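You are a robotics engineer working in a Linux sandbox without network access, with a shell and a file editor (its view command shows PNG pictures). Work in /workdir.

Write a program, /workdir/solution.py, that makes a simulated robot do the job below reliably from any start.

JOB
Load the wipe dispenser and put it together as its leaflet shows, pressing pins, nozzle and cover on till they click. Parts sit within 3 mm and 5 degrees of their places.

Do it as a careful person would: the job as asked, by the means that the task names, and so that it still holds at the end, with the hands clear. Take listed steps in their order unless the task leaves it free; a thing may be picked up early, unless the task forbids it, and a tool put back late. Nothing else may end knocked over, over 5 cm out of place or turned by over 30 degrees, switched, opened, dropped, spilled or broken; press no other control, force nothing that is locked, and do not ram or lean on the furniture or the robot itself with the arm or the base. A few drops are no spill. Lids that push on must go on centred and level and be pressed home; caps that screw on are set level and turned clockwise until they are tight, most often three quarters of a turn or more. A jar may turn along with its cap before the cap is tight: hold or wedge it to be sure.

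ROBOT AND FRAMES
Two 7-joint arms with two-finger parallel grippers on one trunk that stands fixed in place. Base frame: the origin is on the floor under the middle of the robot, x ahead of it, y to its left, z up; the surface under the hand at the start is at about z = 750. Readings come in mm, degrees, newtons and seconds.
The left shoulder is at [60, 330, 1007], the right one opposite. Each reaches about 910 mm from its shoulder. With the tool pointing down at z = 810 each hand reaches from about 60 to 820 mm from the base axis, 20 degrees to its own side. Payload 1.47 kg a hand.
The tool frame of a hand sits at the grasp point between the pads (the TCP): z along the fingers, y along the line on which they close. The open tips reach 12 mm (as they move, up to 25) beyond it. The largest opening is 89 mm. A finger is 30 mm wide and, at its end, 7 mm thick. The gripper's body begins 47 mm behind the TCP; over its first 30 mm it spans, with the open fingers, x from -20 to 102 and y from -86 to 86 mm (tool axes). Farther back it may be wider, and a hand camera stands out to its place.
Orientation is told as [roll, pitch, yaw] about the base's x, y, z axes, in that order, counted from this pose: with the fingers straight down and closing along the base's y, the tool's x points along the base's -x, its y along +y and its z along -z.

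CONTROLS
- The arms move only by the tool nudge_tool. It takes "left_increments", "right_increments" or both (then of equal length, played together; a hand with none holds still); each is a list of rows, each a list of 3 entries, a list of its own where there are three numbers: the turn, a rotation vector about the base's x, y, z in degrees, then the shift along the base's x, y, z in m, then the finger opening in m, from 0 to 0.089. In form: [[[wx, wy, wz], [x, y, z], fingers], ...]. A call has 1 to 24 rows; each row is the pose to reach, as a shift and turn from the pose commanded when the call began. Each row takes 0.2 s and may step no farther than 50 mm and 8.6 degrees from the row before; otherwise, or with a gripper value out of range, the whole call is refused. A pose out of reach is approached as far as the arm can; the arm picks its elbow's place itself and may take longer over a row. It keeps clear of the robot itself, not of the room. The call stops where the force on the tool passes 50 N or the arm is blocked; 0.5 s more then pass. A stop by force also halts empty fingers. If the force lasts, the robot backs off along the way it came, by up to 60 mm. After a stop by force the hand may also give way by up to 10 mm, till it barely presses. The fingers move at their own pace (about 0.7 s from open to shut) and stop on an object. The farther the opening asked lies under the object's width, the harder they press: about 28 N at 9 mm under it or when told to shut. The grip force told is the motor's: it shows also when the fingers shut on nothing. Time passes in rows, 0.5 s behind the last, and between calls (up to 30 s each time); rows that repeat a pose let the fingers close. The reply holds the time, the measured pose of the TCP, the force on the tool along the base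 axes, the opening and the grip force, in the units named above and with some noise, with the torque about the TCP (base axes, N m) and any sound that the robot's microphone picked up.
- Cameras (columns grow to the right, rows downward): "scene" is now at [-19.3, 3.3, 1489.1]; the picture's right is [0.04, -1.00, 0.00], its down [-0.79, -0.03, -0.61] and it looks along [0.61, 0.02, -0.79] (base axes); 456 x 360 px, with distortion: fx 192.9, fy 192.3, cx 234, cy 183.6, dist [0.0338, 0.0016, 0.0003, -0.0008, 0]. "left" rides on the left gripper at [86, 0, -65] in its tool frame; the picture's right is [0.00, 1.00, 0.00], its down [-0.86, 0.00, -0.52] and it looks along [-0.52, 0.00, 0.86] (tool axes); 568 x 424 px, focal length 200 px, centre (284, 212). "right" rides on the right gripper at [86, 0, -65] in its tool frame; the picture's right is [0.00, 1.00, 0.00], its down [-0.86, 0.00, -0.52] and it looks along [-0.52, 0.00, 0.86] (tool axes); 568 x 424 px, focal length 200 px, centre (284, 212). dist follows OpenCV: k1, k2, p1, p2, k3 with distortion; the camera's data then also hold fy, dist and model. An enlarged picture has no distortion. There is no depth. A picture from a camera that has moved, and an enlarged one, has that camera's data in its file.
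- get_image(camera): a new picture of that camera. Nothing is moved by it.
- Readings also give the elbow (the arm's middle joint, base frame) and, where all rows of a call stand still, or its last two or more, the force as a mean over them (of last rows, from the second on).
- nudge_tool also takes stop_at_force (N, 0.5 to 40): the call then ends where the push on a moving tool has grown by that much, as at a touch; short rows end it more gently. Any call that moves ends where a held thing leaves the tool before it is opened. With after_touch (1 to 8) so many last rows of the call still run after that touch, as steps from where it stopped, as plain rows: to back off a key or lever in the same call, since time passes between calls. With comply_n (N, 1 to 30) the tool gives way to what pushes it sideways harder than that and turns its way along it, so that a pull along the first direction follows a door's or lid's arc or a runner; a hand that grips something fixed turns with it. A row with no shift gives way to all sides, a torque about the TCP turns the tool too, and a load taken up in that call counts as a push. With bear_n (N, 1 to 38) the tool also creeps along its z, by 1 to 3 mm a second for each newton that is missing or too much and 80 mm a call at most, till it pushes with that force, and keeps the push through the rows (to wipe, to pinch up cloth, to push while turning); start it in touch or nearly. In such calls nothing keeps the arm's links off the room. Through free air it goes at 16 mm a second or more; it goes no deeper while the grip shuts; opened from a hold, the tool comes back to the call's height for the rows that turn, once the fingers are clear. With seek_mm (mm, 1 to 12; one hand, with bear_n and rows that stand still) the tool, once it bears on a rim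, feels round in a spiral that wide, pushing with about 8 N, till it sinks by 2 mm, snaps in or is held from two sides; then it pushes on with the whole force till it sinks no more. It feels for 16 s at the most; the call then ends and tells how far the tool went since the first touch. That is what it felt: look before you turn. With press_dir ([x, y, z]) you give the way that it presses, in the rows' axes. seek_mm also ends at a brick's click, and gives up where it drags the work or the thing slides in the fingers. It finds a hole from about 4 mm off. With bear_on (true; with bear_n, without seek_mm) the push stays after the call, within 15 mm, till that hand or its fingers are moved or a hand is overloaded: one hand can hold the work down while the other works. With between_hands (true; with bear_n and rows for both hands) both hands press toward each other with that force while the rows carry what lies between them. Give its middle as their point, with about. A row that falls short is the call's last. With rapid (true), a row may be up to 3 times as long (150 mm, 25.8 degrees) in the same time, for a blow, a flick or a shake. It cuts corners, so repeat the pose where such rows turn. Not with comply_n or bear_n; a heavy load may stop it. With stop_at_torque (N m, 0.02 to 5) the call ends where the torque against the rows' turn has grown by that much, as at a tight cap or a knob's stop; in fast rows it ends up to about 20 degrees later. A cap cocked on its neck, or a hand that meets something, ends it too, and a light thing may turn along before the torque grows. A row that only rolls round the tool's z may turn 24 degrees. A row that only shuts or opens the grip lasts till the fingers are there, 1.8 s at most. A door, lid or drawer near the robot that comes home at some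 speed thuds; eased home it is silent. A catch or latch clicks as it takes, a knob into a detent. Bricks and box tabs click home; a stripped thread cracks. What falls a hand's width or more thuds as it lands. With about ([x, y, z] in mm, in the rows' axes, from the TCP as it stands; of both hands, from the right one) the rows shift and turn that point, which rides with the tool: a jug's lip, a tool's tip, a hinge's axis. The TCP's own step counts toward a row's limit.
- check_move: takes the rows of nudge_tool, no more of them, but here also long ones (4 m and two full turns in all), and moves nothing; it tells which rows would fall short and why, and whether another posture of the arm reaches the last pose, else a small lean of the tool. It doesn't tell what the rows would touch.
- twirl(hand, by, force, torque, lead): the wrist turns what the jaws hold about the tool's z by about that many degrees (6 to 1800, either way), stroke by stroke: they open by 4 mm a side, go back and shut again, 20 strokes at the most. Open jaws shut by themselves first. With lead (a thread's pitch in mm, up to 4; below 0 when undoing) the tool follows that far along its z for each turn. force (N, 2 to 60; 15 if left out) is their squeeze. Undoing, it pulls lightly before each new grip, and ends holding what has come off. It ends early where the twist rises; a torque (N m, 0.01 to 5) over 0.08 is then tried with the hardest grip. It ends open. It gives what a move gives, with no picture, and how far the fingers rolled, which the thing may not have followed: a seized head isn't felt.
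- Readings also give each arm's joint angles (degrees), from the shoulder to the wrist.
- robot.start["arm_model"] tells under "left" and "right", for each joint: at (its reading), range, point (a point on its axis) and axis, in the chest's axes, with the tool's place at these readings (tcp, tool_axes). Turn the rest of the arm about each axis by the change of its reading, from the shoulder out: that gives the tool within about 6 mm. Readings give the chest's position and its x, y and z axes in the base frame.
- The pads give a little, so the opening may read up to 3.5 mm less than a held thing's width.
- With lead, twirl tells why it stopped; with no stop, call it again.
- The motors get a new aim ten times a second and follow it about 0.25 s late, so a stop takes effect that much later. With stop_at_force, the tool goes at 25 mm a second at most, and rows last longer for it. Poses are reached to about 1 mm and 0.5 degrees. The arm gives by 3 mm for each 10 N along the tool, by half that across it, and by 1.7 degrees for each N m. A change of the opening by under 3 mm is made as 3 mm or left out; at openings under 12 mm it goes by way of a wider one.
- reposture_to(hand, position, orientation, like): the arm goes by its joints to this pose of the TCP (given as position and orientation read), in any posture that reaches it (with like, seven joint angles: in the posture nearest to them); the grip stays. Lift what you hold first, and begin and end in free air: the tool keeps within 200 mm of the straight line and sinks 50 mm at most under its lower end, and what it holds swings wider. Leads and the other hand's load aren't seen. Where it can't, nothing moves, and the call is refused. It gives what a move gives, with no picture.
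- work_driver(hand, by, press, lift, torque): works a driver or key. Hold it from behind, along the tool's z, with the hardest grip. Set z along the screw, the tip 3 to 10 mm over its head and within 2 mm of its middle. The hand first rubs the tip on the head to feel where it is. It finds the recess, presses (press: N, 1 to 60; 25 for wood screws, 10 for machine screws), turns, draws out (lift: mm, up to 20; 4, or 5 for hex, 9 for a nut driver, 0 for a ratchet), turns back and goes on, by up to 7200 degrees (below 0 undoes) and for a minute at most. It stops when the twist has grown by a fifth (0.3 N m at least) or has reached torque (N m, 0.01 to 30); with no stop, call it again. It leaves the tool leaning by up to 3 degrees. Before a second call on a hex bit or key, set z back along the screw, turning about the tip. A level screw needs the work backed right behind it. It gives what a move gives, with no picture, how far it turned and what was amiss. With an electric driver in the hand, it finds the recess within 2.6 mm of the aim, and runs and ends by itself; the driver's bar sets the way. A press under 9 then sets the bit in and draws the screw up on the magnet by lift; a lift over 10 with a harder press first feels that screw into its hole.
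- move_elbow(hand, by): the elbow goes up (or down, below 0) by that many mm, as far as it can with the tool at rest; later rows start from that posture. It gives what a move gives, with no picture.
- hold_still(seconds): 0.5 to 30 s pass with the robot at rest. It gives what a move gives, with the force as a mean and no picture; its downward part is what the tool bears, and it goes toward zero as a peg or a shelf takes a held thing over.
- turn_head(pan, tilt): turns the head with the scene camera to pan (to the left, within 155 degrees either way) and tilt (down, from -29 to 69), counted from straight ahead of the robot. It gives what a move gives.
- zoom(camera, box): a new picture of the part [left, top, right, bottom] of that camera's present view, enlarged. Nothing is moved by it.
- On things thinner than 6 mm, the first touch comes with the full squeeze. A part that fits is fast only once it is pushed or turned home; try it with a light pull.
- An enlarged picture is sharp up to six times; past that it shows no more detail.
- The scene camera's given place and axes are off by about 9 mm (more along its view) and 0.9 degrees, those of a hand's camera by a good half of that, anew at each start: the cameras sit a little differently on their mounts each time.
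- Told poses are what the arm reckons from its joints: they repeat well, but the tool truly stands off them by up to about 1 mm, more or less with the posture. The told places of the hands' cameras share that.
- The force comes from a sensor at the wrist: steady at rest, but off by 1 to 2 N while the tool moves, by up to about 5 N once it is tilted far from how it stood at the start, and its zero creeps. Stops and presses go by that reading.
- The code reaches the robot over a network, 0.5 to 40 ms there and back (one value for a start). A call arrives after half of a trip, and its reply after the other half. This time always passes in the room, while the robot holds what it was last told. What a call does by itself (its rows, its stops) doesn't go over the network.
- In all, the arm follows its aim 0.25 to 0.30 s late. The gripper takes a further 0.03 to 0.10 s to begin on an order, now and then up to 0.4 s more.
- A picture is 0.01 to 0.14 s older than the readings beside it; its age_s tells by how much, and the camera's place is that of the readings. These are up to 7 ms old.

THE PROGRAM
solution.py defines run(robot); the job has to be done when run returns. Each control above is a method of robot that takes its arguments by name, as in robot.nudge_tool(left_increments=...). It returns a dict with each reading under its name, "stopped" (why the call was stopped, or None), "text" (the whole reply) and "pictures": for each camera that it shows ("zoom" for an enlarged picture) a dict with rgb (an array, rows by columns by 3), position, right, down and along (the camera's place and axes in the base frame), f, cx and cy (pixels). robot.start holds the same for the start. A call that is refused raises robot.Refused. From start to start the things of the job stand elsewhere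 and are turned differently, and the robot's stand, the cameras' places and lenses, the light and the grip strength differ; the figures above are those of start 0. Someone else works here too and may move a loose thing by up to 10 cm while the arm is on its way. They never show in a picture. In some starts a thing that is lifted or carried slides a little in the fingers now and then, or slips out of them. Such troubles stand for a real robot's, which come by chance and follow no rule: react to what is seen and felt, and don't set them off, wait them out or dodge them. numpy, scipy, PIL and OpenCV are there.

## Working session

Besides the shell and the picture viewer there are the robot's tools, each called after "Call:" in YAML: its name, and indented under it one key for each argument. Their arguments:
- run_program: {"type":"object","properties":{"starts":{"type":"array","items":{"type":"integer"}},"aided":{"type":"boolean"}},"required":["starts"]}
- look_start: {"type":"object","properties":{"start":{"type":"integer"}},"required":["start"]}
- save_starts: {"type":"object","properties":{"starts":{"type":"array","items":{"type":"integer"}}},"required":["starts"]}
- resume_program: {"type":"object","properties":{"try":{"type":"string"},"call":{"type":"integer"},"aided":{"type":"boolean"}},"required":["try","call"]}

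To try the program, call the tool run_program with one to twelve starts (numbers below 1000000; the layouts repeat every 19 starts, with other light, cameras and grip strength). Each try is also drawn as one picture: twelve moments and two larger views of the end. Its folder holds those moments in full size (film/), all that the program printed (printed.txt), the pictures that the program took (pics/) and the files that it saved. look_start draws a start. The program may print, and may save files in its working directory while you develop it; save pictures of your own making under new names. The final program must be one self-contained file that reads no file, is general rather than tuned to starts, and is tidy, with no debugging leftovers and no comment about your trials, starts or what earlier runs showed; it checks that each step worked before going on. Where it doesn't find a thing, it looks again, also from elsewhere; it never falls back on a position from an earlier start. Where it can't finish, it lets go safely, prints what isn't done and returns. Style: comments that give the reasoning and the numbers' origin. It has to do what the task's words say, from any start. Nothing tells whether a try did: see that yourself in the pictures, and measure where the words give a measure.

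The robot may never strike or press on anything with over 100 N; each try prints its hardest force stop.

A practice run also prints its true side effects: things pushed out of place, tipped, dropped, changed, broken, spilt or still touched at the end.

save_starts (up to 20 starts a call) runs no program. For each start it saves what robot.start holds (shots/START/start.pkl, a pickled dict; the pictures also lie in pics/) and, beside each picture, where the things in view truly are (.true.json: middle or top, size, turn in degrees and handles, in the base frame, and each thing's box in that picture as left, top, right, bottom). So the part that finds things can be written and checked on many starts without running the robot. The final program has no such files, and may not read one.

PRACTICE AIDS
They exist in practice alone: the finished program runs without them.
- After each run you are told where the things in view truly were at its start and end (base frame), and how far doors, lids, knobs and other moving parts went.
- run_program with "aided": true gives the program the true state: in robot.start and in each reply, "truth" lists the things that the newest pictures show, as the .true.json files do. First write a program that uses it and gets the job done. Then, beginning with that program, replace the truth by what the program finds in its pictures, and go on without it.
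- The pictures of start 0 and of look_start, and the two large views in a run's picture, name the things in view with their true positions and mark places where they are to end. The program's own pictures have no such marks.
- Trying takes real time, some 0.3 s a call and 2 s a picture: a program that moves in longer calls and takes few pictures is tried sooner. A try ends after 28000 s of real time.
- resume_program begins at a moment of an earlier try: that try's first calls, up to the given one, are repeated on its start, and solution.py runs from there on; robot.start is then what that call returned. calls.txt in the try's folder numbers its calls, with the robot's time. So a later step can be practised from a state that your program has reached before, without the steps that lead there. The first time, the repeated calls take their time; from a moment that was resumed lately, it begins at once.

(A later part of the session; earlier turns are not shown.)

View /workdir/runs/002_start1/pics/000_right.png

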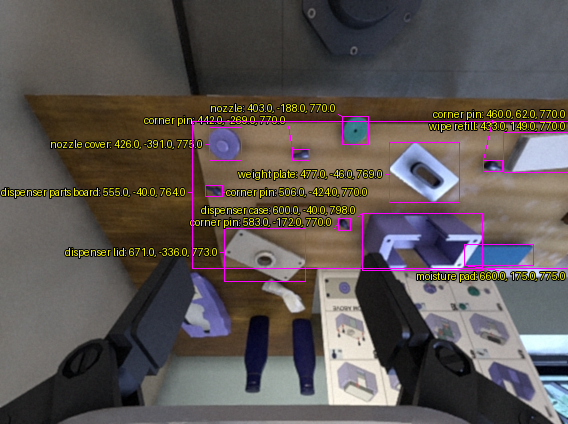

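```bash
cd /workdir; python3 -c "
import json,pickle
for i in range(19):
    th={}
    for c in ['scene','left','right']:
        for t in json.load(open(f'shots/{i}/pics/000_{c}.true.json'))['things']:
            th[(t['name'],tuple(t['centre']))]=t
    s=pickle.load(open(f'shots/{i}/start.pkl','rb'))
    print('==',i,s['left_position'],s['right_position'],s['head pan, tilt'], s['chest position'])
    for k in sorted(th):
        t=th[k]; print('   ',t['name'],t['centre'],t['size'],t['yaw'],t['tilt'],t['foot_top_z'], {a:b for a,b in t.items() if a not in ('name','centre','size','yaw','tilt','foot_top_z','box')} or '')
"
```

```text
== 0 [377.6, 103.6, 1130.3] [354.5, -164.9, 1125.7] [2.3, 52.2] [0.2, -0.0, 1006.9]
    corner pin [460.0, -155.0, 770.0] [16.0, 16.0, 27.0] 113.0 90 [762.0, 778.0] 
    corner pin [485.0, -95.0, 770.0] [16.0, 16.0, 27.0] 27.0 90 [762.0, 778.0] 
    corner pin [492.0, -208.0, 770.0] [16.0, 16.0, 27.0] -105.0 90 [762.0, 778.0] 
    corner pin [585.0, -122.0, 770.0] [16.0, 16.0, 27.0] 21.0 90 [762.0, 778.0] 
    dispenser case [600.0, 10.0, 798.0] [168.0, 84.0, 72.0] -90.0 0 [762.0, 834.0] 
    dispenser lid [665.0, -280.0, 773.0] [168.0, 84.0, 22.0] 127.0 0 [762.0, 784.0] 
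    dispenser parts board [555.0, 10.0, 764.0] [800.0, 320.0, 29.0] -90.0 0 [750.0, 779.0] 
    moisture pad [660.0, 225.0, 775.0] [127.0, 57.0, 10.0] -90.0 0 [770.0, 780.0] 
    nozzle [398.0, -121.0, 770.0] [38.0, 38.0, 17.0] 172.0 0 [762.0, 779.0] 
    nozzle cover [488.0, -286.0, 775.0] [48.0, 48.0, 26.0] -179.0 0 [762.0, 788.0] 
    side window [555.0, 336.0, 792.0] [55.0, 4.0, 59.0] 0.0 2 [762.0, 821.0] 
    side window [555.0, 376.0, 792.0] [55.0, 4.0, 59.0] 0.0 2 [762.0, 821.0] 
    weight plate [447.0, 62.0, 769.0] [124.0, 56.0, 14.0] -80.0 0 [762.0, 776.0] 
    wipe refill [461.0, 248.0, 770.0] [124.0, 56.0, 16.0] 91.0 0 [762.0, 778.0] 
    wipe refill [567.0, 189.0, 770.0] [124.0, 56.0, 16.0] 68.0 0 [762.0, 778.0] 
== 1 [379.3, 96.0, 1095.9] [432.1, -302.3, 1037.8] [-3.3, 51.9] [0.0, -0.1, 1007.1]
    corner pin [442.0, -269.0, 770.0] [16.0, 16.0, 27.0] -80.0 90 [762.0, 778.0] 
    corner pin [460.0, 62.0, 770.0] [16.0, 16.0, 27.0] 73.0 90 [762.0, 778.0] 
    corner pin [506.0, -424.0, 770.0] [16.0, 16.0, 27.0] -115.0 90 [762.0, 778.0] 
    corner pin [583.0, -172.0, 770.0] [16.0, 16.0, 27.0] 43.0 90 [762.0, 778.0] 
    dispenser case [600.0, -40.0, 798.0] [168.0, 84.0, 72.0] -90.0 0 [762.0, 834.0] 
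    dispenser lid [671.0, -336.0, 773.0] [168.0, 84.0, 22.0] -123.0 0 [762.0, 784.0] 
    dispenser parts board [555.0, -40.0, 764.0] [800.0, 320.0, 29.0] -90.0 0 [750.0, 779.0] 
    moisture pad [660.0, 175.0, 775.0] [127.0, 57.0, 10.0] -90.0 0 [770.0, 780.0] 
    nozzle [403.0, -188.0, 770.0] [38.0, 38.0, 17.0] -16.0 0 [762.0, 779.0] 
    nozzle cover [426.0, -391.0, 775.0] [48.0, 48.0, 26.0] 32.0 0 [762.0, 788.0] 
    side window [555.0, 286.0, 792.0] [55.0, 4.0, 59.0] 0.0 2 [762.0, 821.0] 
    side window [555.0, 326.0, 792.0] [55.0, 4.0, 59.0] 0.0 2 [762.0, 821.0] 
    weight plate [477.0, -46.0, 769.0] [124.0, 56.0, 14.0] -122.0 0 [762.0, 776.0] 
    wipe refill [433.0, 149.0, 770.0] [124.0, 56.0, 16.0] -85.0 0 [762.0, 778.0] 
    wipe refill [450.0, 293.0, 770.0] [124.0, 56.0, 16.0] 0.0 0 [762.0, 778.0] 
== 2 [459.8, 53.2, 1003.4] [468.4, -387.7, 1081.5] [3.9, 57.9] [0.1, 0.0, 1006.9]
    corner pin [286.0, -129.0, 763.0] [16.0, 16.0, 27.0] -95.0 180 [750.0, 777.0] 
    corner pin [397.0, -327.0, 770.0] [16.0, 16.0, 27.0] -10.0 90 [760.0, 779.0] 
    corner pin [479.0, -229.0, 770.0] [16.0, 16.0, 27.0] -71.0 90 [760.0, 779.0] 
    corner pin [483.0, -377.0, 770.0] [16.0, 16.0, 27.0] -4.0 90 [760.0, 779.0] 
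    dispenser case [500.0, 10.0, 798.0] [168.0, 84.0, 72.0] -90.0 0 [762.0, 834.0] 
    dispenser leaflet [721.0, 50.0, 883.0] [420.0, 193.0, 265.0] -90.0 0 [750.0, 1015.0] 
    dispenser lid [579.0, -267.0, 773.0] [168.0, 84.0, 22.0] -117.0 0 [762.0, 784.0] 
    dispenser parts board [455.0, 10.0, 764.0] [800.0, 320.0, 29.0] -90.0 0 [750.0, 779.0] 
    moisture pad [560.0, 225.0, 775.0] [127.0, 57.0, 10.0] -90.0 0 [770.0, 780.0] 
    nozzle [286.0, 138.0, 765.0] [38.0, 38.0, 17.0] -81.0 42 [744.0, 787.0] 
    nozzle cover [319.0, -340.0, 775.0] [48.0, 48.0, 26.0] -61.0 0 [762.0, 788.0] 
    side window [455.0, 336.0, 792.0] [55.0, 4.0, 59.0] 0.0 2 [762.0, 821.0] 
    side window [455.0, 376.0, 792.0] [55.0, 4.0, 59.0] 0.0 2 [762.0, 821.0] 
    weight plate [365.0, -206.0, 769.0] [124.0, 56.0, 14.0] 8.0 0 [762.0, 776.0] 
    wipe refill [308.0, 251.0, 770.0] [124.0, 56.0, 16.0] -98.0 0 [762.0, 778.0] 
    wipe refill [451.0, 231.0, 770.0] [124.0, 56.0, 16.0] -70.0 0 [762.0, 778.0] 
== 3 [387.4, 57.8, 1084.2] [352.0, -300.4, 1132.2] [-2.0, 58.4] [0.0, 0.1, 1007.1]
    corner pin [295.0, -355.0, 770.0] [16.0, 16.0, 27.0] 85.0 90 [762.0, 778.0] 
    corner pin [345.0, -27.0, 770.0] [16.0, 16.0, 27.0] 129.0 90 [762.0, 778.0] 
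    corner pin [387.0, -233.0, 770.0] [16.0, 16.0, 27.0] 117.0 90 [762.0, 778.0] 
    corner pin [468.0, -408.0, 770.0] [16.0, 16.0, 27.0] 119.0 90 [762.0, 778.0] 
    dispenser case [500.0, -40.0, 798.0] [168.0, 84.0, 72.0] -90.0 0 [762.0, 834.0] 
    dispenser leaflet [721.0, 0.0, 883.0] [420.0, 193.0, 265.0] -90.0 0 [750.0, 1015.0] 
    dispenser lid [525.0, -242.0, 773.0] [168.0, 84.0, 22.0] -95.0 0 [762.0, 784.0] 
    dispenser parts board [455.0, -40.0, 764.0] [800.0, 320.0, 29.0] -90.0 0 [750.0, 779.0] 
    moisture pad [560.0, 175.0, 775.0] [127.0, 57.0, 10.0] -90.0 0 [770.0, 780.0] 
    nozzle [321.0, -253.0, 770.0] [38.0, 38.0, 17.0] 146.0 0 [762.0, 779.0] 
    nozzle cover [408.0, -405.0, 775.0] [48.0, 48.0, 26.0] -128.0 0 [762.0, 788.0] 
    side window [455.0, 286.0, 792.0] [55.0, 4.0, 59.0] 0.0 2 [762.0, 821.0] 
    side window [455.0, 326.0, 792.0] [55.0, 4.0, 59.0] 0.0 2 [762.0, 821.0] 
    weight plate [344.0, -142.0, 769.0] [124.0, 56.0, 14.0] 24.0 0 [762.0, 776.0] 
    wipe refill [335.0, 313.0, 770.0] [124.0, 56.0, 16.0] 40.0 0 [762.0, 778.0] 
    wipe refill [345.0, 130.0, 770.0] [124.0, 56.0, 16.0] -14.0 0 [762.0, 778.0] 
== 4 [496.0, 86.5, 1051.9] [372.6, -274.6, 1080.7] [-4.7, 56.6] [0.3, -0.0, 1006.9]
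    corner pin [307.0, -229.0, 770.0] [16.0, 16.0, 27.0] 120.0 90 [762.0, 778.0] 
    corner pin [355.0, -347.0, 770.0] [16.0, 16.0, 27.0] -121.0 90 [762.0, 778.0] 
    corner pin [483.0, -153.0, 770.0] [16.0, 16.0, 27.0] 30.0 90 [762.0, 778.0] 
    corner pin [505.0, -376.0, 770.0] [16.0, 16.0, 27.0] 54.0 90 [762.0, 778.0] 
    dispenser case [500.0, -40.0, 798.0] [168.0, 84.0, 72.0] -90.0 0 [762.0, 834.0] 
    dispenser leaflet [721.0, 0.0, 883.0] [420.0, 193.0, 265.0] -90.0 0 [750.0, 1015.0] 
    dispenser lid [550.0, -265.0, 773.0] [168.0, 84.0, 22.0] -90.0 0 [762.0, 784.0] 
    dispenser parts board [455.0, -40.0, 764.0] [800.0, 320.0, 29.0] -90.0 0 [750.0, 779.0] 
    moisture pad [560.0, 175.0, 775.0] [127.0, 57.0, 10.0] -90.0 0 [770.0, 780.0] 
    nozzle [317.0, -292.0, 770.0] [38.0, 38.0, 17.0] 34.0 0 [762.0, 779.0] 
    nozzle cover [331.0, -407.0, 775.0] [48.0, 48.0, 26.0] 132.0 0 [762.0, 788.0] 
    side window [455.0, 286.0, 792.0] [55.0, 4.0, 59.0] 0.0 2 [762.0, 821.0] 
    side window [455.0, 326.0, 792.0] [55.0, 4.0, 59.0] 0.0 2 [762.0, 821.0] 
    weight plate [354.0, -94.0, 769.0] [124.0, 56.0, 14.0] 113.0 0 [762.0, 776.0] 
    wipe refill [373.0, 164.0, 770.0] [124.0, 56.0, 16.0] 89.0 0 [762.0, 778.0] 
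    wipe refill [474.0, 134.0, 770.0] [124.0, 56.0, 16.0] -93.0 0 [762.0, 778.0] 
== 5 [416.6, 200.9, 1086.8] [431.8, -166.4, 1027.4] [8.6, 49.8] [0.1, -0.1, 1007.0]
    corner pin [460.0, -123.0, 770.0] [16.0, 16.0, 27.0] -55.0 90 [762.0, 778.0] 
    corner pin [553.0, -63.0, 770.0] [16.0, 16.0, 27.0] -150.0 90 [762.0, 778.0] 
    corner pin [572.0, -98.0, 770.0] [16.0, 16.0, 27.0] -117.0 90 [762.0, 778.0] 
    corner pin [627.0, -225.0, 770.0] [16.0, 16.0, 27.0] 167.0 90 [762.0, 778.0] 
    dispenser case [650.0, 110.0, 798.0] [168.0, 84.0, 72.0] -90.0 0 [762.0, 834.0] 
    dispenser lid [700.0, -115.0, 773.0] [168.0, 84.0, 22.0] -90.0 0 [762.0, 784.0] 
    dispenser parts board [605.0, 110.0, 764.0] [800.0, 320.0, 29.0] -90.0 0 [750.0, 779.0] 
    moisture pad [710.0, 325.0, 775.0] [127.0, 57.0, 10.0] -90.0 0 [770.0, 780.0] 
    nozzle [522.0, -141.0, 770.0] [38.0, 38.0, 17.0] -7.0 0 [762.0, 779.0] 
    nozzle cover [547.0, -207.0, 775.0] [48.0, 48.0, 26.0] 10.0 0 [762.0, 788.0] 
    side window [605.0, 436.0, 792.0] [55.0, 4.0, 59.0] 0.0 2 [762.0, 821.0] 
    side window [605.0, 476.0, 792.0] [55.0, 4.0, 59.0] 0.0 2 [762.0, 821.0] 
    weight plate [533.0, 190.0, 769.0] [124.0, 56.0, 14.0] 1.0 0 [762.0, 776.0] 
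    wipe refill [488.0, 375.0, 770.0] [124.0, 56.0, 16.0] 6.0 0 [762.0, 778.0] 
    wipe refill [610.0, 325.0, 770.0] [124.0, 56.0, 16.0] -90.0 0 [762.0, 778.0] 
== 6 [459.5, 55.8, 1003.2] [400.6, -312.8, 1053.6] [-3.4, 53.0] [-0.0, 0.0, 1007.0]
    corner pin [437.0, -239.0, 770.0] [16.0, 16.0, 27.0] -33.0 90 [762.0, 778.0] 
    corner pin [504.0, -196.0, 770.0] [16.0, 16.0, 27.0] 148.0 90 [762.0, 778.0] 
    corner pin [523.0, -372.0, 770.0] [16.0, 16.0, 27.0] 94.0 90 [762.0, 778.0] 
    corner pin [600.0, 88.0, 770.0] [16.0, 16.0, 27.0] -54.0 90 [762.0, 778.0] 
    dispenser case [600.0, -40.0, 798.0] [168.0, 84.0, 72.0] -90.0 0 [762.0, 834.0] 
    dispenser leaflet [821.0, 0.0, 883.0] [420.0, 193.0, 265.0] -90.0 0 [750.0, 1015.0] 
    dispenser lid [649.0, -365.0, 773.0] [168.0, 84.0, 22.0] 178.0 0 [762.0, 784.0] 
    dispenser parts board [555.0, -40.0, 764.0] [800.0, 320.0, 29.0] -90.0 0 [750.0, 779.0] 
    moisture pad [660.0, 175.0, 775.0] [127.0, 57.0, 10.0] -90.0 0 [770.0, 780.0] 
    nozzle [405.0, -186.0, 770.0] [38.0, 38.0, 17.0] -147.0 0 [762.0, 779.0] 
    nozzle cover [451.0, -357.0, 775.0] [48.0, 48.0, 26.0] 82.0 0 [762.0, 788.0] 
    side window [555.0, 286.0, 792.0] [55.0, 4.0, 59.0] 0.0 2 [762.0, 821.0] 
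    side window [555.0, 326.0, 792.0] [55.0, 4.0, 59.0] 0.0 2 [762.0, 821.0] 
    weight plate [437.0, -77.0, 769.0] [124.0, 56.0, 14.0] -153.0 0 [762.0, 776.0] 
    wipe refill [451.0, 75.0, 770.0] [124.0, 56.0, 16.0] -158.0 0 [762.0, 778.0] 
    wipe refill [560.0, 175.0, 770.0] [124.0, 56.0, 16.0] -90.0 0 [762.0, 778.0] 
== 7 [387.0, 60.5, 1091.8] [435.9, -318.4, 1044.8] [1.5, 57.2] [-0.0, -0.1, 1006.9]
    corner pin [315.0, -227.0, 770.0] [16.0, 16.0, 27.0] 102.0 90 [762.0, 778.0] 
    corner pin [335.0, -268.0, 770.0] [16.0, 16.0, 27.0] -142.0 90 [762.0, 778.0] 
    corner pin [375.0, -89.0, 770.0] [16.0, 16.0, 27.0] 131.0 90 [762.0, 778.0] 
    corner pin [463.0, -372.0, 770.0] [16.0, 16.0, 27.0] 60.0 90 [762.0, 778.0] 
    dispenser case [500.0, 10.0, 798.0] [168.0, 84.0, 72.0] -90.0 0 [762.0, 834.0] 
    dispenser leaflet [721.0, 50.0, 883.0] [420.0, 193.0, 265.0] -90.0 0 [750.0, 1015.0] 
    dispenser lid [550.0, -215.0, 773.0] [168.0, 84.0, 22.0] -90.0 0 [762.0, 784.0] 
    dispenser parts board [455.0, 10.0, 764.0] [800.0, 320.0, 29.0] -90.0 0 [750.0, 779.0] 
    moisture pad [560.0, 225.0, 775.0] [127.0, 57.0, 10.0] -90.0 0 [770.0, 780.0] 
    nozzle [390.0, -168.0, 770.0] [38.0, 38.0, 17.0] 45.0 0 [762.0, 779.0] 
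    nozzle cover [404.0, -372.0, 775.0] [48.0, 48.0, 26.0] -7.0 0 [762.0, 788.0] 
    side window [455.0, 336.0, 792.0] [55.0, 4.0, 59.0] 0.0 2 [762.0, 821.0] 
    side window [455.0, 376.0, 792.0] [55.0, 4.0, 59.0] 0.0 2 [762.0, 821.0] 
    weight plate [353.0, 41.0, 769.0] [124.0, 56.0, 14.0] -132.0 0 [762.0, 776.0] 
    wipe refill [340.0, 296.0, 770.0] [124.0, 56.0, 16.0] 66.0 0 [762.0, 778.0] 
    wipe refill [478.0, 178.0, 770.0] [124.0, 56.0, 16.0] 102.0 0 [762.0, 778.0] 
== 8 [389.6, 42.5, 1085.5] [408.8, -343.4, 1054.5] [0.6, 58.8] [0.0, 0.0, 1007.1]
    corner pin [348.0, -183.0, 770.0] [16.0, 16.0, 27.0] -114.0 90 [760.0, 779.0] 
    corner pin [402.0, -307.0, 770.0] [16.0, 16.0, 27.0] -47.0 90 [760.0, 780.0] 
    corner pin [418.0, -235.0, 770.0] [16.0, 16.0, 27.0] -144.0 90 [760.0, 779.0] 
    corner pin [423.0, 4.0, 770.0] [16.0, 16.0, 27.0] -59.0 90 [760.0, 779.0] 
    dispenser case [500.0, -40.0, 798.0] [168.0, 84.0, 72.0] -90.0 0 [762.0, 834.0] 
    dispenser leaflet [721.0, 0.0, 883.0] [420.0, 193.0, 265.0] -90.0 0 [750.0, 1015.0] 
    dispenser lid [550.0, -265.0, 773.0] [168.0, 84.0, 22.0] -90.0 0 [762.0, 784.0] 
    dispenser parts board [455.0, -40.0, 764.0] [800.0, 320.0, 29.0] -90.0 0 [750.0, 779.0] 
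    moisture pad [560.0, 175.0, 775.0] [127.0, 57.0, 10.0] -90.0 0 [770.0, 780.0] 
    nozzle [403.0, -144.0, 770.0] [38.0, 38.0, 17.0] 114.0 0 [762.0, 779.0] 
    nozzle cover [473.0, -402.0, 775.0] [48.0, 48.0, 26.0] -66.0 0 [762.0, 788.0] 
    side window [455.0, 286.0, 792.0] [55.0, 4.0, 59.0] 0.0 2 [762.0, 821.0] 
    side window [455.0, 326.0, 792.0] [55.0, 4.0, 59.0] 0.0 2 [762.0, 821.0] 
    weight plate [291.0, -109.0, 768.0] [124.0, 56.0, 14.0] 88.0 22 [750.0, 786.0] 
    wipe refill [324.0, 265.0, 770.0] [124.0, 56.0, 16.0] 68.0 0 [762.0, 778.0] 
    wipe refill [460.0, 175.0, 770.0] [124.0, 56.0, 16.0] -90.0 0 [762.0, 778.0] 
== 9 [442.1, 139.1, 1054.6] [415.4, -204.9, 1079.8] [-2.3, 60.1] [0.1, -0.0, 1006.9]
    corner pin [296.0, -316.0, 770.0] [16.0, 16.0, 27.0] -157.0 90 [760.0, 779.0] 
    corner pin [364.0, -107.0, 770.0] [16.0, 16.0, 27.0] -61.0 90 [760.0, 779.0] 
    corner pin [384.0, -369.0, 770.0] [16.0, 16.0, 27.0] -145.0 90 [759.0, 781.0] 
    corner pin [430.0, -157.0, 770.0] [16.0, 16.0, 27.0] -87.0 90 [760.0, 779.0] 
    dispenser case [450.0, 10.0, 798.0] [168.0, 84.0, 72.0] -90.0 0 [762.0, 834.0] 
    dispenser leaflet [671.0, 50.0, 883.0] [420.0, 193.0, 265.0] -90.0 0 [750.0, 1015.0] 
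    dispenser lid [500.0, -215.0, 773.0] [168.0, 84.0, 22.0] -90.0 0 [762.0, 784.0] 
    dispenser parts board [405.0, 10.0, 764.0] [800.0, 320.0, 29.0] -90.0 0 [750.0, 779.0] 
    moisture pad [510.0, 225.0, 775.0] [127.0, 57.0, 10.0] -90.0 0 [770.0, 780.0] 
    nozzle [232.0, -261.0, 764.0] [38.0, 38.0, 17.0] 139.0 30 [744.0, 785.0] 
    nozzle cover [236.0, -133.0, 772.0] [48.0, 48.0, 26.0] 101.0 26 [748.0, 796.0] 
    side window [405.0, 336.0, 792.0] [55.0, 4.0, 59.0] 0.0 2 [762.0, 821.0] 
    side window [405.0, 376.0, 792.0] [55.0, 4.0, 59.0] 0.0 2 [762.0, 821.0] 
    weight plate [336.0, 11.0, 769.0] [124.0, 56.0, 14.0] -113.0 0 [762.0, 776.0] 
    wipe refill [287.0, 232.0, 770.0] [124.0, 56.0, 16.0] 59.0 0 [762.0, 778.0] 
    wipe refill [410.0, 225.0, 770.0] [124.0, 56.0, 16.0] -90.0 0 [762.0, 778.0] 
== 10 [491.6, 13.8, 1076.6] [448.1, -458.7, 1051.5] [1.4, 58.3] [0.0, 0.2, 1006.9]
    corner pin [356.0, -365.0, 770.0] [16.0, 16.0, 27.0] 124.0 90 [762.0, 778.0] 
    corner pin [370.0, -325.0, 770.0] [16.0, 16.0, 27.0] 71.0 90 [762.0, 778.0] 
    corner pin [421.0, -300.0, 770.0] [16.0, 16.0, 27.0] 164.0 90 [762.0, 778.0] 
    corner pin [463.0, -354.0, 770.0] [16.0, 16.0, 27.0] -115.0 90 [762.0, 778.0] 
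    dispenser case [500.0, 10.0, 798.0] [168.0, 84.0, 72.0] -90.0 0 [762.0, 834.0] 
    dispenser leaflet [721.0, 50.0, 883.0] [420.0, 193.0, 265.0] -90.0 0 [750.0, 1015.0] 
    dispenser lid [559.0, -282.0, 773.0] [168.0, 84.0, 22.0] -103.0 0 [762.0, 784.0] 
    dispenser parts board [455.0, 10.0, 764.0] [800.0, 320.0, 29.0] -90.0 0 [750.0, 779.0] 
    moisture pad [560.0, 225.0, 775.0] [127.0, 57.0, 10.0] -90.0 0 [770.0, 780.0] 
    nozzle [285.0, 145.0, 765.0] [38.0, 38.0, 17.0] 7.0 37 [746.0, 784.0] 
    nozzle cover [304.0, -327.0, 775.0] [48.0, 48.0, 26.0] -13.0 0 [762.0, 788.0] 
    side window [455.0, 336.0, 792.0] [55.0, 4.0, 59.0] 0.0 2 [762.0, 821.0] 
    side window [455.0, 376.0, 792.0] [55.0, 4.0, 59.0] 0.0 2 [762.0, 821.0] 
    weight plate [371.0, -111.0, 769.0] [124.0, 56.0, 14.0] -111.0 0 [762.0, 776.0] 
    wipe refill [351.0, 333.0, 770.0] [124.0, 56.0, 16.0] -97.0 0 [762.0, 778.0] 
    wipe refill [363.0, 215.0, 770.0] [124.0, 56.0, 16.0] -5.0 0 [762.0, 778.0] 
== 11 [440.2, 143.3, 1062.0] [347.1, -181.2, 1100.5] [5.1, 52.7] [0.0, -0.1, 1007.1]
    corner pin [448.0, 39.0, 770.0] [16.0, 16.0, 27.0] -59.0 90 [759.0, 781.0] 
    corner pin [452.0, -301.0, 770.0] [16.0, 16.0, 27.0] -166.0 90 [759.0, 781.0] 
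    corner pin [505.0, 61.0, 770.0] [16.0, 16.0, 27.0] -73.0 90 [760.0, 780.0] 
    corner pin [531.0, -55.0, 770.0] [16.0, 16.0, 27.0] -81.0 90 [760.0, 779.0] 
    dispenser case [600.0, 60.0, 798.0] [168.0, 84.0, 72.0] -90.0 0 [762.0, 834.0] 
    dispenser leaflet [821.0, 100.0, 883.0] [420.0, 193.0, 265.0] -90.0 0 [750.0, 1015.0] 
    dispenser lid [672.0, -249.0, 773.0] [168.0, 84.0, 22.0] -128.0 0 [762.0, 784.0] 
    dispenser parts board [555.0, 60.0, 764.0] [800.0, 320.0, 29.0] -90.0 0 [750.0, 779.0] 
    moisture pad [660.0, 275.0, 775.0] [127.0, 57.0, 10.0] -90.0 0 [770.0, 780.0] 
    nozzle [610.0, -118.0, 770.0] [38.0, 38.0, 17.0] 27.0 0 [762.0, 779.0] 
    nozzle cover [387.0, -287.0, 773.0] [48.0, 48.0, 26.0] 77.0 28 [747.0, 798.0] 
    side window [555.0, 386.0, 792.0] [55.0, 4.0, 59.0] 0.0 2 [762.0, 821.0] 
    side window [555.0, 426.0, 792.0] [55.0, 4.0, 59.0] 0.0 2 [762.0, 821.0] 
    weight plate [435.0, -33.0, 769.0] [124.0, 56.0, 14.0] -18.0 0 [762.0, 776.0] 
    wipe refill [442.0, 389.0, 770.0] [124.0, 56.0, 16.0] -124.0 0 [762.0, 778.0] 
    wipe refill [473.0, 237.0, 770.0] [124.0, 56.0, 16.0] 77.0 0 [762.0, 778.0] 
== 12 [433.9, 162.2, 1064.0] [400.2, -230.8, 1045.9] [-1.8, 52.8] [0.1, 0.0, 1006.9]
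    corner pin [405.0, -84.0, 770.0] [16.0, 16.0, 27.0] -38.0 90 [762.0, 778.0] 
    corner pin [435.0, -144.0, 770.0] [16.0, 16.0, 27.0] -3.0 90 [762.0, 778.0] 
    corner pin [480.0, -207.0, 770.0] [16.0, 16.0, 27.0] 27.0 90 [762.0, 778.0] 
    corner pin [502.0, -344.0, 770.0] [16.0, 16.0, 27.0] 1.0 90 [762.0, 778.0] 
    dispenser case [600.0, 10.0, 798.0] [168.0, 84.0, 72.0] -90.0 0 [762.0, 834.0] 
    dispenser lid [669.0, -269.0, 770.0] [168.0, 84.0, 22.0] 167.0 4 [753.0, 786.0] 
    dispenser parts board [555.0, 10.0, 764.0] [800.0, 320.0, 29.0] -90.0 0 [750.0, 779.0] 
    moisture pad [660.0, 225.0, 775.0] [127.0, 57.0, 10.0] -90.0 0 [770.0, 780.0] 
    nozzle [490.0, -111.0, 770.0] [38.0, 38.0, 17.0] -31.0 0 [762.0, 779.0] 
    nozzle cover [443.0, -308.0, 775.0] [48.0, 48.0, 26.0] -115.0 0 [762.0, 788.0] 
    side window [555.0, 336.0, 792.0] [55.0, 4.0, 59.0] 0.0 2 [762.0, 821.0] 
    side window [555.0, 376.0, 792.0] [55.0, 4.0, 59.0] 0.0 2 [762.0, 821.0] 
    weight plate [414.0, 14.0, 769.0] [124.0, 56.0, 14.0] -121.0 0 [762.0, 776.0] 
    wipe refill [451.0, 258.0, 770.0] [124.0, 56.0, 16.0] 8.0 0 [762.0, 778.0] 
    wipe refill [529.0, 148.0, 770.0] [124.0, 56.0, 16.0] 9.0 0 [762.0, 778.0] 
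== 13 [386.2, 64.2, 1052.2] [382.1, -261.3, 1091.1] [-0.4, 49.9] [-0.3, -0.0, 1007.0]
    corner pin [470.0, 65.0, 770.0] [16.0, 16.0, 27.0] -123.0 90 [762.0, 778.0] 
    corner pin [481.0, -335.0, 770.0] [16.0, 16.0, 27.0] 142.0 90 [762.0, 778.0] 
    corner pin [529.0, -275.0, 770.0] [16.0, 16.0, 27.0] -152.0 90 [762.0, 778.0] 
    corner pin [551.0, -222.0, 770.0] [16.0, 16.0, 27.0] -21.0 90 [762.0, 778.0] 
    dispenser case [650.0, 10.0, 798.0] [168.0, 84.0, 72.0] -90.0 0 [762.0, 834.0] 
    dispenser lid [711.0, -297.0, 773.0] [168.0, 84.0, 22.0] 119.0 0 [762.0, 784.0] 
    dispenser parts board [605.0, 10.0, 764.0] [800.0, 320.0, 29.0] -90.0 0 [750.0, 779.0] 
    moisture pad [710.0, 225.0, 775.0] [127.0, 57.0, 10.0] -90.0 0 [770.0, 780.0] 
    nozzle [541.0, 54.0, 770.0] [38.0, 38.0, 17.0] 99.0 0 [762.0, 779.0] 
    nozzle cover [588.0, -333.0, 775.0] [48.0, 48.0, 26.0] 88.0 0 [762.0, 788.0] 
    side window [605.0, 336.0, 792.0] [55.0, 4.0, 59.0] 0.0 2 [762.0, 821.0] 
    side window [605.0, 376.0, 792.0] [55.0, 4.0, 59.0] 0.0 2 [762.0, 821.0] 
    weight plate [491.0, -62.0, 769.0] [124.0, 56.0, 14.0] -74.0 0 [762.0, 776.0] 
    wipe refill [518.0, 204.0, 770.0] [124.0, 56.0, 16.0] 83.0 0 [762.0, 778.0] 
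    wipe refill [610.0, 225.0, 770.0] [124.0, 56.0, 16.0] -90.0 0 [762.0, 778.0] 
== 14 [385.6, 68.5, 1108.1] [377.7, -267.3, 1071.6] [-1.9, 58.2] [-0.3, -0.1, 1006.9]
    corner pin [274.0, -324.0, 763.0] [16.0, 16.0, 27.0] 174.0 180 [750.0, 777.0] 
    corner pin [395.0, -75.0, 770.0] [16.0, 16.0, 27.0] 135.0 90 [762.0, 778.0] 
    corner pin [409.0, -411.0, 770.0] [16.0, 16.0, 27.0] 122.0 90 [762.0, 778.0] 
    corner pin [463.0, -160.0, 770.0] [16.0, 16.0, 27.0] -131.0 90 [762.0, 778.0] 
    dispenser case [500.0, -40.0, 798.0] [168.0, 84.0, 72.0] -90.0 0 [762.0, 834.0] 
    dispenser leaflet [721.0, 0.0, 883.0] [420.0, 193.0, 265.0] -90.0 0 [750.0, 1015.0] 
    dispenser lid [522.0, -310.0, 773.0] [168.0, 84.0, 22.0] 93.0 0 [762.0, 784.0] 
    dispenser parts board [455.0, -40.0, 764.0] [800.0, 320.0, 29.0] -90.0 0 [750.0, 779.0] 
    moisture pad [560.0, 175.0, 775.0] [127.0, 57.0, 10.0] -90.0 0 [770.0, 780.0] 
    nozzle [335.0, -377.0, 770.0] [38.0, 38.0, 17.0] 162.0 0 [762.0, 779.0] 
    nozzle cover [411.0, -198.0, 775.0] [48.0, 48.0, 26.0] -12.0 0 [762.0, 788.0] 
    side window [455.0, 286.0, 792.0] [55.0, 4.0, 59.0] 0.0 2 [762.0, 821.0] 
    side window [455.0, 326.0, 792.0] [55.0, 4.0, 59.0] 0.0 2 [762.0, 821.0] 
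    weight plate [329.0, 16.0, 769.0] [124.0, 56.0, 14.0] 36.0 0 [762.0, 776.0] 
    wipe refill [369.0, 208.0, 770.0] [124.0, 56.0, 16.0] 85.0 0 [762.0, 778.0] 
    wipe refill [460.0, 175.0, 770.0] [124.0, 56.0, 16.0] -90.0 0 [762.0, 778.0] 
== 15 [384.3, 75.3, 1056.1] [375.1, -271.1, 1089.0] [1.1, 56.2] [-0.1, 0.2, 1007.1]
    corner pin [404.0, -159.0, 770.0] [16.0, 16.0, 27.0] -47.0 90 [762.0, 778.0] 
    corner pin [502.0, -415.0, 770.0] [16.0, 16.0, 27.0] 171.0 90 [762.0, 778.0] 
    corner pin [533.0, -166.0, 770.0] [16.0, 16.0, 27.0] 50.0 90 [762.0, 778.0] 
    corner pin [548.0, -398.0, 770.0] [16.0, 16.0, 27.0] 163.0 90 [762.0, 778.0] 
    dispenser case [550.0, -40.0, 798.0] [168.0, 84.0, 72.0] -90.0 0 [762.0, 834.0] 
    dispenser leaflet [771.0, 0.0, 883.0] [420.0, 193.0, 265.0] -90.0 0 [750.0, 1015.0] 
    dispenser lid [600.0, -265.0, 773.0] [168.0, 84.0, 22.0] -90.0 0 [762.0, 784.0] 
    dispenser parts board [505.0, -40.0, 764.0] [800.0, 320.0, 29.0] -90.0 0 [750.0, 779.0] 
    moisture pad [610.0, 175.0, 775.0] [127.0, 57.0, 10.0] -90.0 0 [770.0, 780.0] 
    nozzle [453.0, -214.0, 770.0] [38.0, 38.0, 17.0] 122.0 0 [762.0, 779.0] 
    nozzle cover [372.0, -357.0, 775.0] [48.0, 48.0, 26.0] 123.0 0 [762.0, 788.0] 
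    side window [505.0, 286.0, 792.0] [55.0, 4.0, 59.0] 0.0 2 [762.0, 821.0] 
    side window [505.0, 326.0, 792.0] [55.0, 4.0, 59.0] 0.0 2 [762.0, 821.0] 
    weight plate [418.0, -10.0, 769.0] [124.0, 56.0, 14.0] -24.0 0 [762.0, 776.0] 
    wipe refill [392.0, 183.0, 770.0] [124.0, 56.0, 16.0] -95.0 0 [762.0, 778.0] 
    wipe refill [513.0, 158.0, 770.0] [124.0, 56.0, 16.0] 71.0 0 [762.0, 778.0] 
== 16 [374.3, 116.6, 1129.6] [358.2, -158.3, 1101.6] [8.8, 60.4] [0.1, -0.1, 1006.8]
    corner pin [249.0, -59.0, 770.0] [16.0, 16.0, 27.0] 107.0 90 [762.0, 778.0] 
    corner pin [342.0, 147.0, 770.0] [16.0, 16.0, 27.0] 141.0 90 [762.0, 778.0] 
    corner pin [396.0, -274.0, 770.0] [16.0, 16.0, 27.0] -23.0 90 [762.0, 778.0] 
    corner pin [430.0, -51.0, 770.0] [16.0, 16.0, 27.0] -120.0 90 [762.0, 778.0] 
    dispenser case [450.0, 60.0, 798.0] [168.0, 84.0, 72.0] -90.0 0 [762.0, 834.0] 
    dispenser leaflet [671.0, 100.0, 883.0] [420.0, 193.0, 265.0] -90.0 0 [750.0, 1015.0] 
    dispenser lid [505.0, -248.0, 773.0] [168.0, 84.0, 22.0] 127.0 0 [762.0, 784.0] 
    dispenser parts board [405.0, 60.0, 764.0] [800.0, 320.0, 29.0] -90.0 0 [750.0, 779.0] 
    moisture pad [510.0, 275.0, 775.0] [127.0, 57.0, 10.0] -90.0 0 [770.0, 780.0] 
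    nozzle [330.0, -79.0, 770.0] [38.0, 38.0, 17.0] -113.0 0 [762.0, 779.0] 
    nozzle cover [280.0, -154.0, 775.0] [48.0, 48.0, 26.0] 114.0 0 [762.0, 788.0] 
    side window [405.0, 386.0, 792.0] [55.0, 4.0, 59.0] 0.0 2 [762.0, 821.0] 
    side window [405.0, 426.0, 792.0] [55.0, 4.0, 59.0] 0.0 2 [762.0, 821.0] 
    weight plate [269.0, 70.0, 769.0] [124.0, 56.0, 14.0] -71.0 0 [762.0, 776.0] 
    wipe refill [277.0, 350.0, 770.0] [124.0, 56.0, 16.0] 52.0 0 [762.0, 778.0] 
    wipe refill [410.0, 248.0, 770.0] [124.0, 56.0, 16.0] 114.0 0 [762.0, 778.0] 
== 17 [442.3, 135.8, 1035.3] [416.7, -199.3, 1067.8] [5.9, 56.5] [-0.1, 0.1, 1007.1]
    corner pin [388.0, 25.0, 770.0] [16.0, 16.0, 27.0] 128.0 90 [762.0, 778.0] 
    corner pin [397.0, 64.0, 770.0] [16.0, 16.0, 27.0] 103.0 90 [762.0, 778.0] 
    corner pin [527.0, -367.0, 770.0] [16.0, 16.0, 27.0] 11.0 90 [762.0, 778.0] 
    corner pin [652.0, 1.0, 770.0] [16.0, 16.0, 27.0] -31.0 90 [762.0, 778.0] 
    dispenser case [550.0, 10.0, 798.0] [168.0, 84.0, 72.0] -90.0 0 [762.0, 834.0] 
    dispenser leaflet [771.0, 50.0, 883.0] [420.0, 193.0, 265.0] -90.0 0 [750.0, 1015.0] 
    dispenser lid [620.0, -233.0, 770.0] [168.0, 84.0, 22.0] 6.0 3 [753.0, 786.0] 
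    dispenser parts board [505.0, 10.0, 764.0] [800.0, 320.0, 29.0] -90.0 0 [750.0, 779.0] 
    moisture pad [610.0, 225.0, 775.0] [127.0, 57.0, 10.0] -90.0 0 [770.0, 780.0] 
    nozzle [349.0, -242.0, 770.0] [38.0, 38.0, 17.0] -89.0 0 [762.0, 779.0] 
    nozzle cover [424.0, -305.0, 775.0] [48.0, 48.0, 26.0] 52.0 0 [762.0, 788.0] 
    side window [505.0, 336.0, 792.0] [55.0, 4.0, 59.0] 0.0 2 [762.0, 821.0] 
    side window [505.0, 376.0, 792.0] [55.0, 4.0, 59.0] 0.0 2 [762.0, 821.0] 
    weight plate [377.0, -77.0, 769.0] [124.0, 56.0, 14.0] -150.0 0 [762.0, 776.0] 
    wipe refill [424.0, 186.0, 770.0] [124.0, 56.0, 16.0] -108.0 0 [762.0, 778.0] 
    wipe refill [510.0, 225.0, 770.0] [124.0, 56.0, 16.0] -90.0 0 [762.0, 778.0] 
== 18 [452.9, 94.8, 1032.9] [366.9, -280.7, 1102.8] [-6.8, 52.6] [0.0, -0.1, 1007.0]
    corner pin [373.0, -380.0, 758.0] [16.0, 16.0, 27.0] -176.0 90 [748.0, 767.0] 
    corner pin [430.0, -142.0, 770.0] [16.0, 16.0, 27.0] 140.0 90 [762.0, 778.0] 
    corner pin [507.0, -169.0, 770.0] [16.0, 16.0, 27.0] -144.0 90 [762.0, 778.0] 
    corner pin [510.0, -421.0, 770.0] [16.0, 16.0, 27.0] -82.0 90 [762.0, 778.0] 
    dispenser case [600.0, -40.0, 798.0] [168.0, 84.0, 72.0] -90.0 0 [762.0, 834.0] 
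    dispenser leaflet [821.0, 0.0, 883.0] [420.0, 193.0, 265.0] -90.0 0 [750.0, 1015.0] 
    dispenser lid [650.0, -265.0, 773.0] [168.0, 84.0, 22.0] -90.0 0 [762.0, 784.0] 
    dispenser parts board [555.0, -40.0, 764.0] [800.0, 320.0, 29.0] -90.0 0 [750.0, 779.0] 
    moisture pad [660.0, 175.0, 775.0] [127.0, 57.0, 10.0] -90.0 0 [770.0, 780.0] 
    nozzle [537.0, -380.0, 770.0] [38.0, 38.0, 17.0] -2.0 0 [762.0, 779.0] 
    nozzle cover [448.0, -351.0, 775.0] [48.0, 48.0, 26.0] -117.0 0 [762.0, 788.0] 
    side window [555.0, 286.0, 792.0] [55.0, 4.0, 59.0] 0.0 2 [762.0, 821.0] 
    side window [555.0, 326.0, 792.0] [55.0, 4.0, 59.0] 0.0 2 [762.0, 821.0] 
    weight plate [422.0, -49.0, 769.0] [124.0, 56.0, 14.0] 124.0 0 [762.0, 776.0] 
    wipe refill [458.0, 121.0, 770.0] [124.0, 56.0, 16.0] 61.0 0 [762.0, 778.0] 
    wipe refill [461.0, 280.0, 770.0] [124.0, 56.0, 16.0] -114.0 0 [762.0, 778.0] 
```

```bash
cd /workdir; cat > solution.py <<'EOF'
import numpy as np, cv2, pickle
from scipy.spatial.transform import Rotation as Rot
R0=np.diag([-1.,1,-1])
def Rm(rpy): return Rot.from_euler('xyz',rpy,degrees=True).as_matrix()
class A:
    def __init__(s,robot):
        s.r=robot; s.last=robot.start
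    def go(s,hand,p,rpy,g=0.089):
        p0=np.array(s.last[hand+'_position']); Ra=Rm(s.last[hand+'_orientation'])
        w=Rot.from_matrix(Rm(rpy)@Ra.T).as_rotvec(degrees=True); d=np.array(p)-p0
        n=int(max(1,np.ceil(np.linalg.norm(d)/40),np.ceil(np.linalg.norm(w)/8)))
        rows=[[list(w*(i+1)/n),list(d*(i+1)/n/1000),g] for i in range(n)]
        s.last=s.r.nudge_tool(**{hand+'_increments':rows})
        print(s.last['text']); print(list(s.last['pictures']))
def run(robot):
    a=A(robot)
    a.go('left',[400,350,1000],[0,0,0])
    a.go('right',[400,-350,1000],[0,0,0])
    r=robot.turn_head(pan=3,tilt=42); print(r['text'], list(r['pictures']))
    r=robot.get_image(camera='scene'); print(r['text'])
    r=robot.zoom(camera='scene',box=[160,120,310,240]); print(r['text'], {k:(v if k!='rgb' else v.shape) for k,v in r['pictures']['zoom'].items()})
    a.go('left',[560,50,1000],[0,-25,0])
    for b in ([130,100,440,330],[130,100,290,220],[280,100,440,220],[130,210,290,330],[280,210,440,330]):
        r=robot.zoom(camera='left',box=b)
EOF
```

```text
(no output)
```

Call:
run_program:
  starts: [0]
  aided: true

```text
start 0: the program ran to its end; ended at 8 s after 11 calls; force stops 0; side effects: none; picture: runs/003_start0/film.png
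truly, at the start (base frame, mm): moisture pad middle [660.0, 225.0, 775.0], turned -90.0 degrees; wipe refill middle [567.0, 189.0, 770.0], turned 68.0 degrees; wipe refill middle [461.0, 248.0, 770.0], turned 91.0 degrees; weight plate middle [447.0, 62.0, 769.0], turned -80.0 degrees; side window middle [555.0, 376.0, 792.0], turned 0.0 degrees; side window middle [555.0, 336.0, 792.0], turned 0.0 degrees; dispenser lid middle [665.0, -280.0, 773.0], turned 127.0 degrees; corner pin middle [585.0, -122.0, 770.0], turned 21.0 degrees; corner pin middle [492.0, -208.0, 770.0], turned -105.0 degrees; corner pin middle [460.0, -155.0, 770.0], turned 113.0 degrees; corner pin middle [485.0, -95.0, 770.0], turned 27.0 degrees; nozzle middle [398.0, -121.0, 770.0], turned 172.0 degrees; nozzle cover middle [488.0, -286.0, 775.0], turned -179.0 degrees; dispenser case middle [600.0, 10.0, 798.0], turned -90.0 degrees; dispenser parts board middle [555.0, 10.0, 764.0], turned -90.0 degrees
truly, at the end (base frame, mm): moisture pad middle [660.0, 225.0, 775.0], turned -90.0 degrees; wipe refill middle [567.0, 189.0, 770.0], turned 68.0 degrees; wipe refill middle [461.0, 248.0, 770.0], turned 91.0 degrees; weight plate middle [447.0, 62.0, 769.0], turned -80.0 degrees; side window middle [555.0, 376.0, 792.0], turned 0.0 degrees; side window middle [555.0, 336.0, 792.0], turned 0.0 degrees; dispenser lid middle [665.0, -280.0, 773.0], turned 127.0 degrees; corner pin middle [585.0, -122.0, 770.0], turned 21.0 degrees; corner pin middle [492.0, -208.0, 770.0], turned -105.0 degrees; corner pin middle [460.0, -155.0, 770.0], turned 113.0 degrees; corner pin middle [485.0, -95.0, 770.0], turned 27.0 degrees; nozzle middle [398.0, -121.0, 770.0], turned 172.0 degrees; nozzle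 cover middle [488.0, -286.0, 775.0], turned -179.0 degrees; dispenser case middle [600.0, 10.0, 798.0], turned -90.0 degrees; dispenser parts board middle [555.0, 10.0, 764.0], turned -90.0 degrees; dispenser leaflet middle [821.0, 50.0, 883.0], turned -90.0 degrees
0.0]
left_grip_width: 88.9
left_gripper_force: 0.1
left_joint angles: [36.8, -32.5, -33.2, 136.2, -18.0, 72.7, -166.6]
left_elbow: [-19.0, 425.0, 1278.1]
right_position: [399.3, -350.7, 999.3]
right_orientation: [0.0, 0.1, 0.2]
right_wrist_force: [-0.1, -0.2, 0.0]
right_ft_torque: [0.02, -0.03, 0.0]
right_grip_width: 88.9
right_gripper_force: 0.1
right_joint angles: [54.7, -41.1, -45.7, 135.1, -28.7, 78.0, -156.7]
right_elbow: [-5.0, -486.1, 1252.2]
right joints allow a turn about the tool's z of: [360.0, -60.0]
chest position: [0.2, -0.1, 1006.9]
chest axes: [[1.0, 0.0, 0.0], [0.0, 1.0, 0.0], [0.0, 0.0, 1.0]]
head pan, tilt: [2.3, 52.2]
[]
time_s: 5.0
left_position: [399.8, 350.0, 999.8]
left_orientation: [0.0, 0.0, 0.0]
left_wrist_force: [0.2, -0.6, 0.0]
left_ft_torque: [0.09, 0.04, 0.0]
left_grip_width: 88.9
left_gripper_force: 0.0
left_joint angles: [36.8, -32.5, -33.2, 136.2, -18.0, 72.7, -166.6]
left_elbow: [-19.0, 425.0, 1278.1]
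right_position: [399.3, -350.0, 1000.0]
right_orientation: [-0.1, 0.0, 0.2]
right_wrist_force: [-0.1, 0.0, 0.0]
right_ft_torque: [0.0, -0.02, 0.0]
right_grip_width: 88.9
right_gripper_force: 0.1
right_joint angles: [54.6, -41.1, -45.5, 135.2, -28.7, 78.0, -156.6]
right_elbow: [-5.0, -486.1, 1252.2]
chest position: [0.2, -0.0, 1006.9]
chest axes: [[1.0, 0.0, 0.0], [0.0, 1.0, 0.0], [0.0, 0.0, 1.0]]
head pan, tilt: [3.1, 42.0] []
taken
3.00 times; it has an f, cx and cy of its own {'position': array([  -9. ,    5.1, 1504.7]), 'right': array([ 0.0539, -0.9985,  0.    ]), 'down': array([-0.6685, -0.0361, -0.7428]), 'along': array([ 0.7418,  0.0401, -0.6695]), 'f': 578.3, 'cx': 224.8, 'cy': 190.6, 'age_s': 0.106, 'rgb': (360, 456, 3)}
time_s: 7.4
left_position: [560.5, 49.3, 1000.0]
left_orientation: [-0.1, -25.2, 0.3]
left_wrist_force: [0.1, -0.2, 0.3]
left_ft_torque: [0.02, 0.03, 0.02]
left_grip_width: 88.9
left_gripper_force: 0.2
left_joint angles: [49.1, 4.9, -16.5, 113.7, -18.2, 41.7, -135.3]
left_elbow: [120.1, 282.9, 1295.0]
right_position: [399.3, -349.9, 1000.1]
right_orientation: [-0.1, 0.0, 0.2]
right_wrist_force: [-0.2, 0.0, -0.1]
right_ft_torque: [0.0, -0.03, 0.0]
right_grip_width: 88.9
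right_gripper_force: 0.1
right_joint angles: [54.6, -41.1, -45.5, 135.2, -28.7, 78.0, -156.6]
right_elbow: [-5.0, -486.1, 1252.2]
left joints allow a turn about the tool's z of: [40.0, -310.0]
chest position: [0.2, 0.1, 1006.9]
chest axes: [[1.0, -0.0001, 0.0], [0.0001, 1.0, -0.0001], [0.0, 0.0001, 1.0]]
head pan, tilt: [3.1, 42.0]
[]
```

```bash
cd /workdir; ls -R runs/003_start0; cat runs/003_start0/calls.txt
```

```text
runs/003_start0:
calls.txt
film
film.png
pics
printed.txt
solution.py

runs/003_start0/film:
00_0s.png
01_0s.png
02_0s.png
03_5s.png
04_5s.png
05_5s.png
06_5s.png
07_5s.png
08_5s.png
09_8s.png
10_8s.png
11_8s.png

runs/003_start0/pics:
000_left.json
000_left.png
000_right.json
000_right.png
000_scene.json
000_scene.png
004_scene.json
004_scene.png
005_zoom.json
005_zoom.png
007_zoom.json
007_zoom.png
008_zoom.json
008_zoom.png
009_zoom.json
009_zoom.png
010_zoom.json
010_zoom.png
011_zoom.json
011_zoom.png
1 2.0 s nudge_tool
2 3.8 s nudge_tool
3 5.0 s turn_head
4 5.0 s get_image
5 5.0 s zoom
6 7.4 s nudge_tool
7 7.5 s zoom
8 7.5 s zoom
9 7.6 s zoom
10 7.6 s zoom
11 7.6 s zoom
```

View /workdir/runs/003_start0/pics/005_zoom.png

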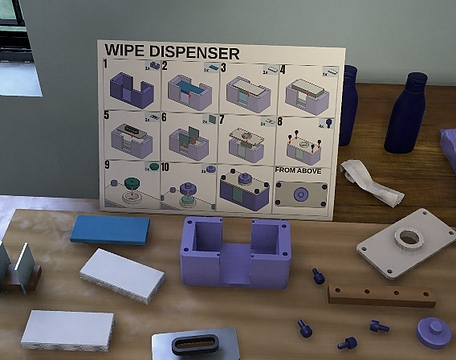

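View /workdir/runs/003_start0/pics/007_zoom.png

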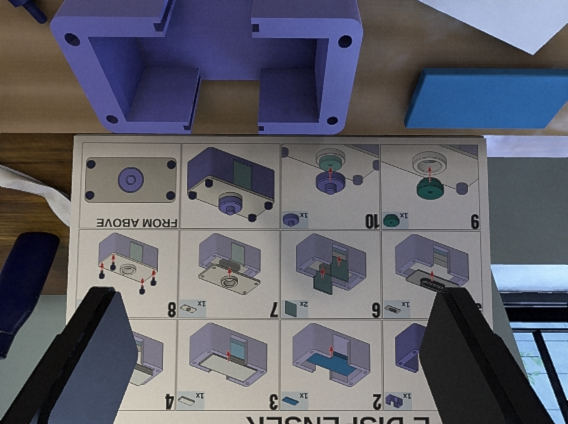

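```bash
cd /workdir; cat > lib0.py <<'EOF'
import numpy as np, cv2, pickle
from scipy.spatial.transform import Rotation as Rot
R0=np.diag([-1.,1,-1])
def Rm(rpy): return Rot.from_euler('xyz',rpy,degrees=True).as_matrix()
def proj(pic,P):
    d=np.array(P,float)-pic['position']
    z=d@pic['along']
    return np.stack([pic['cx']+pic['f']*(d@pic['right'])/z,pic['cy']+pic['f']*(d@pic['down'])/z],-1)
class A:
    def __init__(s,robot):
        s.r=robot; s.last=robot.start; s.n=0
    def go(s,hand,p,rpy,g=0.089,**kw):
        p0=np.array(s.last[hand+'_position']); Ra=Rm(s.last[hand+'_orientation'])
        w=Rot.from_matrix(Rm(rpy)@Ra.T).as_rotvec(degrees=True); d=np.array(p)-p0
        n=int(max(1,np.ceil(np.linalg.norm(d)/40),np.ceil(np.linalg.norm(w)/8)))
        rows=[[list(w*(i+1)/n),list(d*(i+1)/n/1000),g] for i in range(n)]
        s.last=s.r.nudge_tool(**{hand+'_increments':rows},**kw)
        print(hand,s.last[hand+'_position'],s.last[hand+'_orientation'],s.last['stopped'],s.last[hand+'_joint angles'])
    def cam(s,hand):
        p=np.array(s.last[hand+'_position']); R=Rm(s.last[hand+'_orientation'])@R0
        return dict(position=p+R@[86,0,-65],right=R@[0,1,0],down=R@[-.8552,0,-.5183],along=R@[-.5183,0,.8552],f=200,cx=284,cy=212)
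    def zoom(s,hand,P,k=6):
        u,v=proj(s.cam(hand),P); w,h=568/k,424/k
        l=min(max(u-w/2,0),568-w); t=min(max(v-h/2,0),424-h)
        r=s.r.zoom(camera=hand,box=[l,t,l+w,t+h])
        return r['pictures']['zoom']
EOF
cat lib0.py > solution.py; cat >> solution.py <<'EOF'
def run(robot):
    a=A(robot)
    a.go('right',[400,-350,1000],[0,0,0])
    a.go('left',[590,50,980],[0,-40,0])
    for b in ([130,100,440,330],):
        r=robot.zoom(camera='left',box=b)
    # panels
    for j,z in enumerate((950,880,805)):
        for y in (150,-50):
            a.zoom('left',[740+(z-750)*0.36,y,z],3)
    a.go('left',[560,10,930],[0,0,0])
    a.zoom('left',[600,10,830],2.2)
    a.zoom('left',[600,70,830],5)
    a.zoom('left',[447,62,770],2.5)
    a.go('left',[560,300,900],[0,0,0])
    a.zoom('left',[555,356,790],2.5)
    a.zoom('left',[660,225,775],3)
    a.zoom('left',[461,248,775],2)
    a.go('left',[500,300,1000],[0,0,0])
    a.go('right',[520,-180,880],[0,0,0])
    a.zoom('right',[398,-121,770],5)
    a.zoom('right',[492,-208,770],6)
    a.zoom('right',[460,-155,770],6)
    a.zoom('right',[488,-286,775],5)
    a.zoom('right',[560,-215,775],2.5)
    a.go('right',[680,-280,880],[0,0,0])
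    a.zoom('right',[665,-280,775],2)
    a.zoom('right',[665,-280,775],5)
EOF
```

```text
(no output)
```

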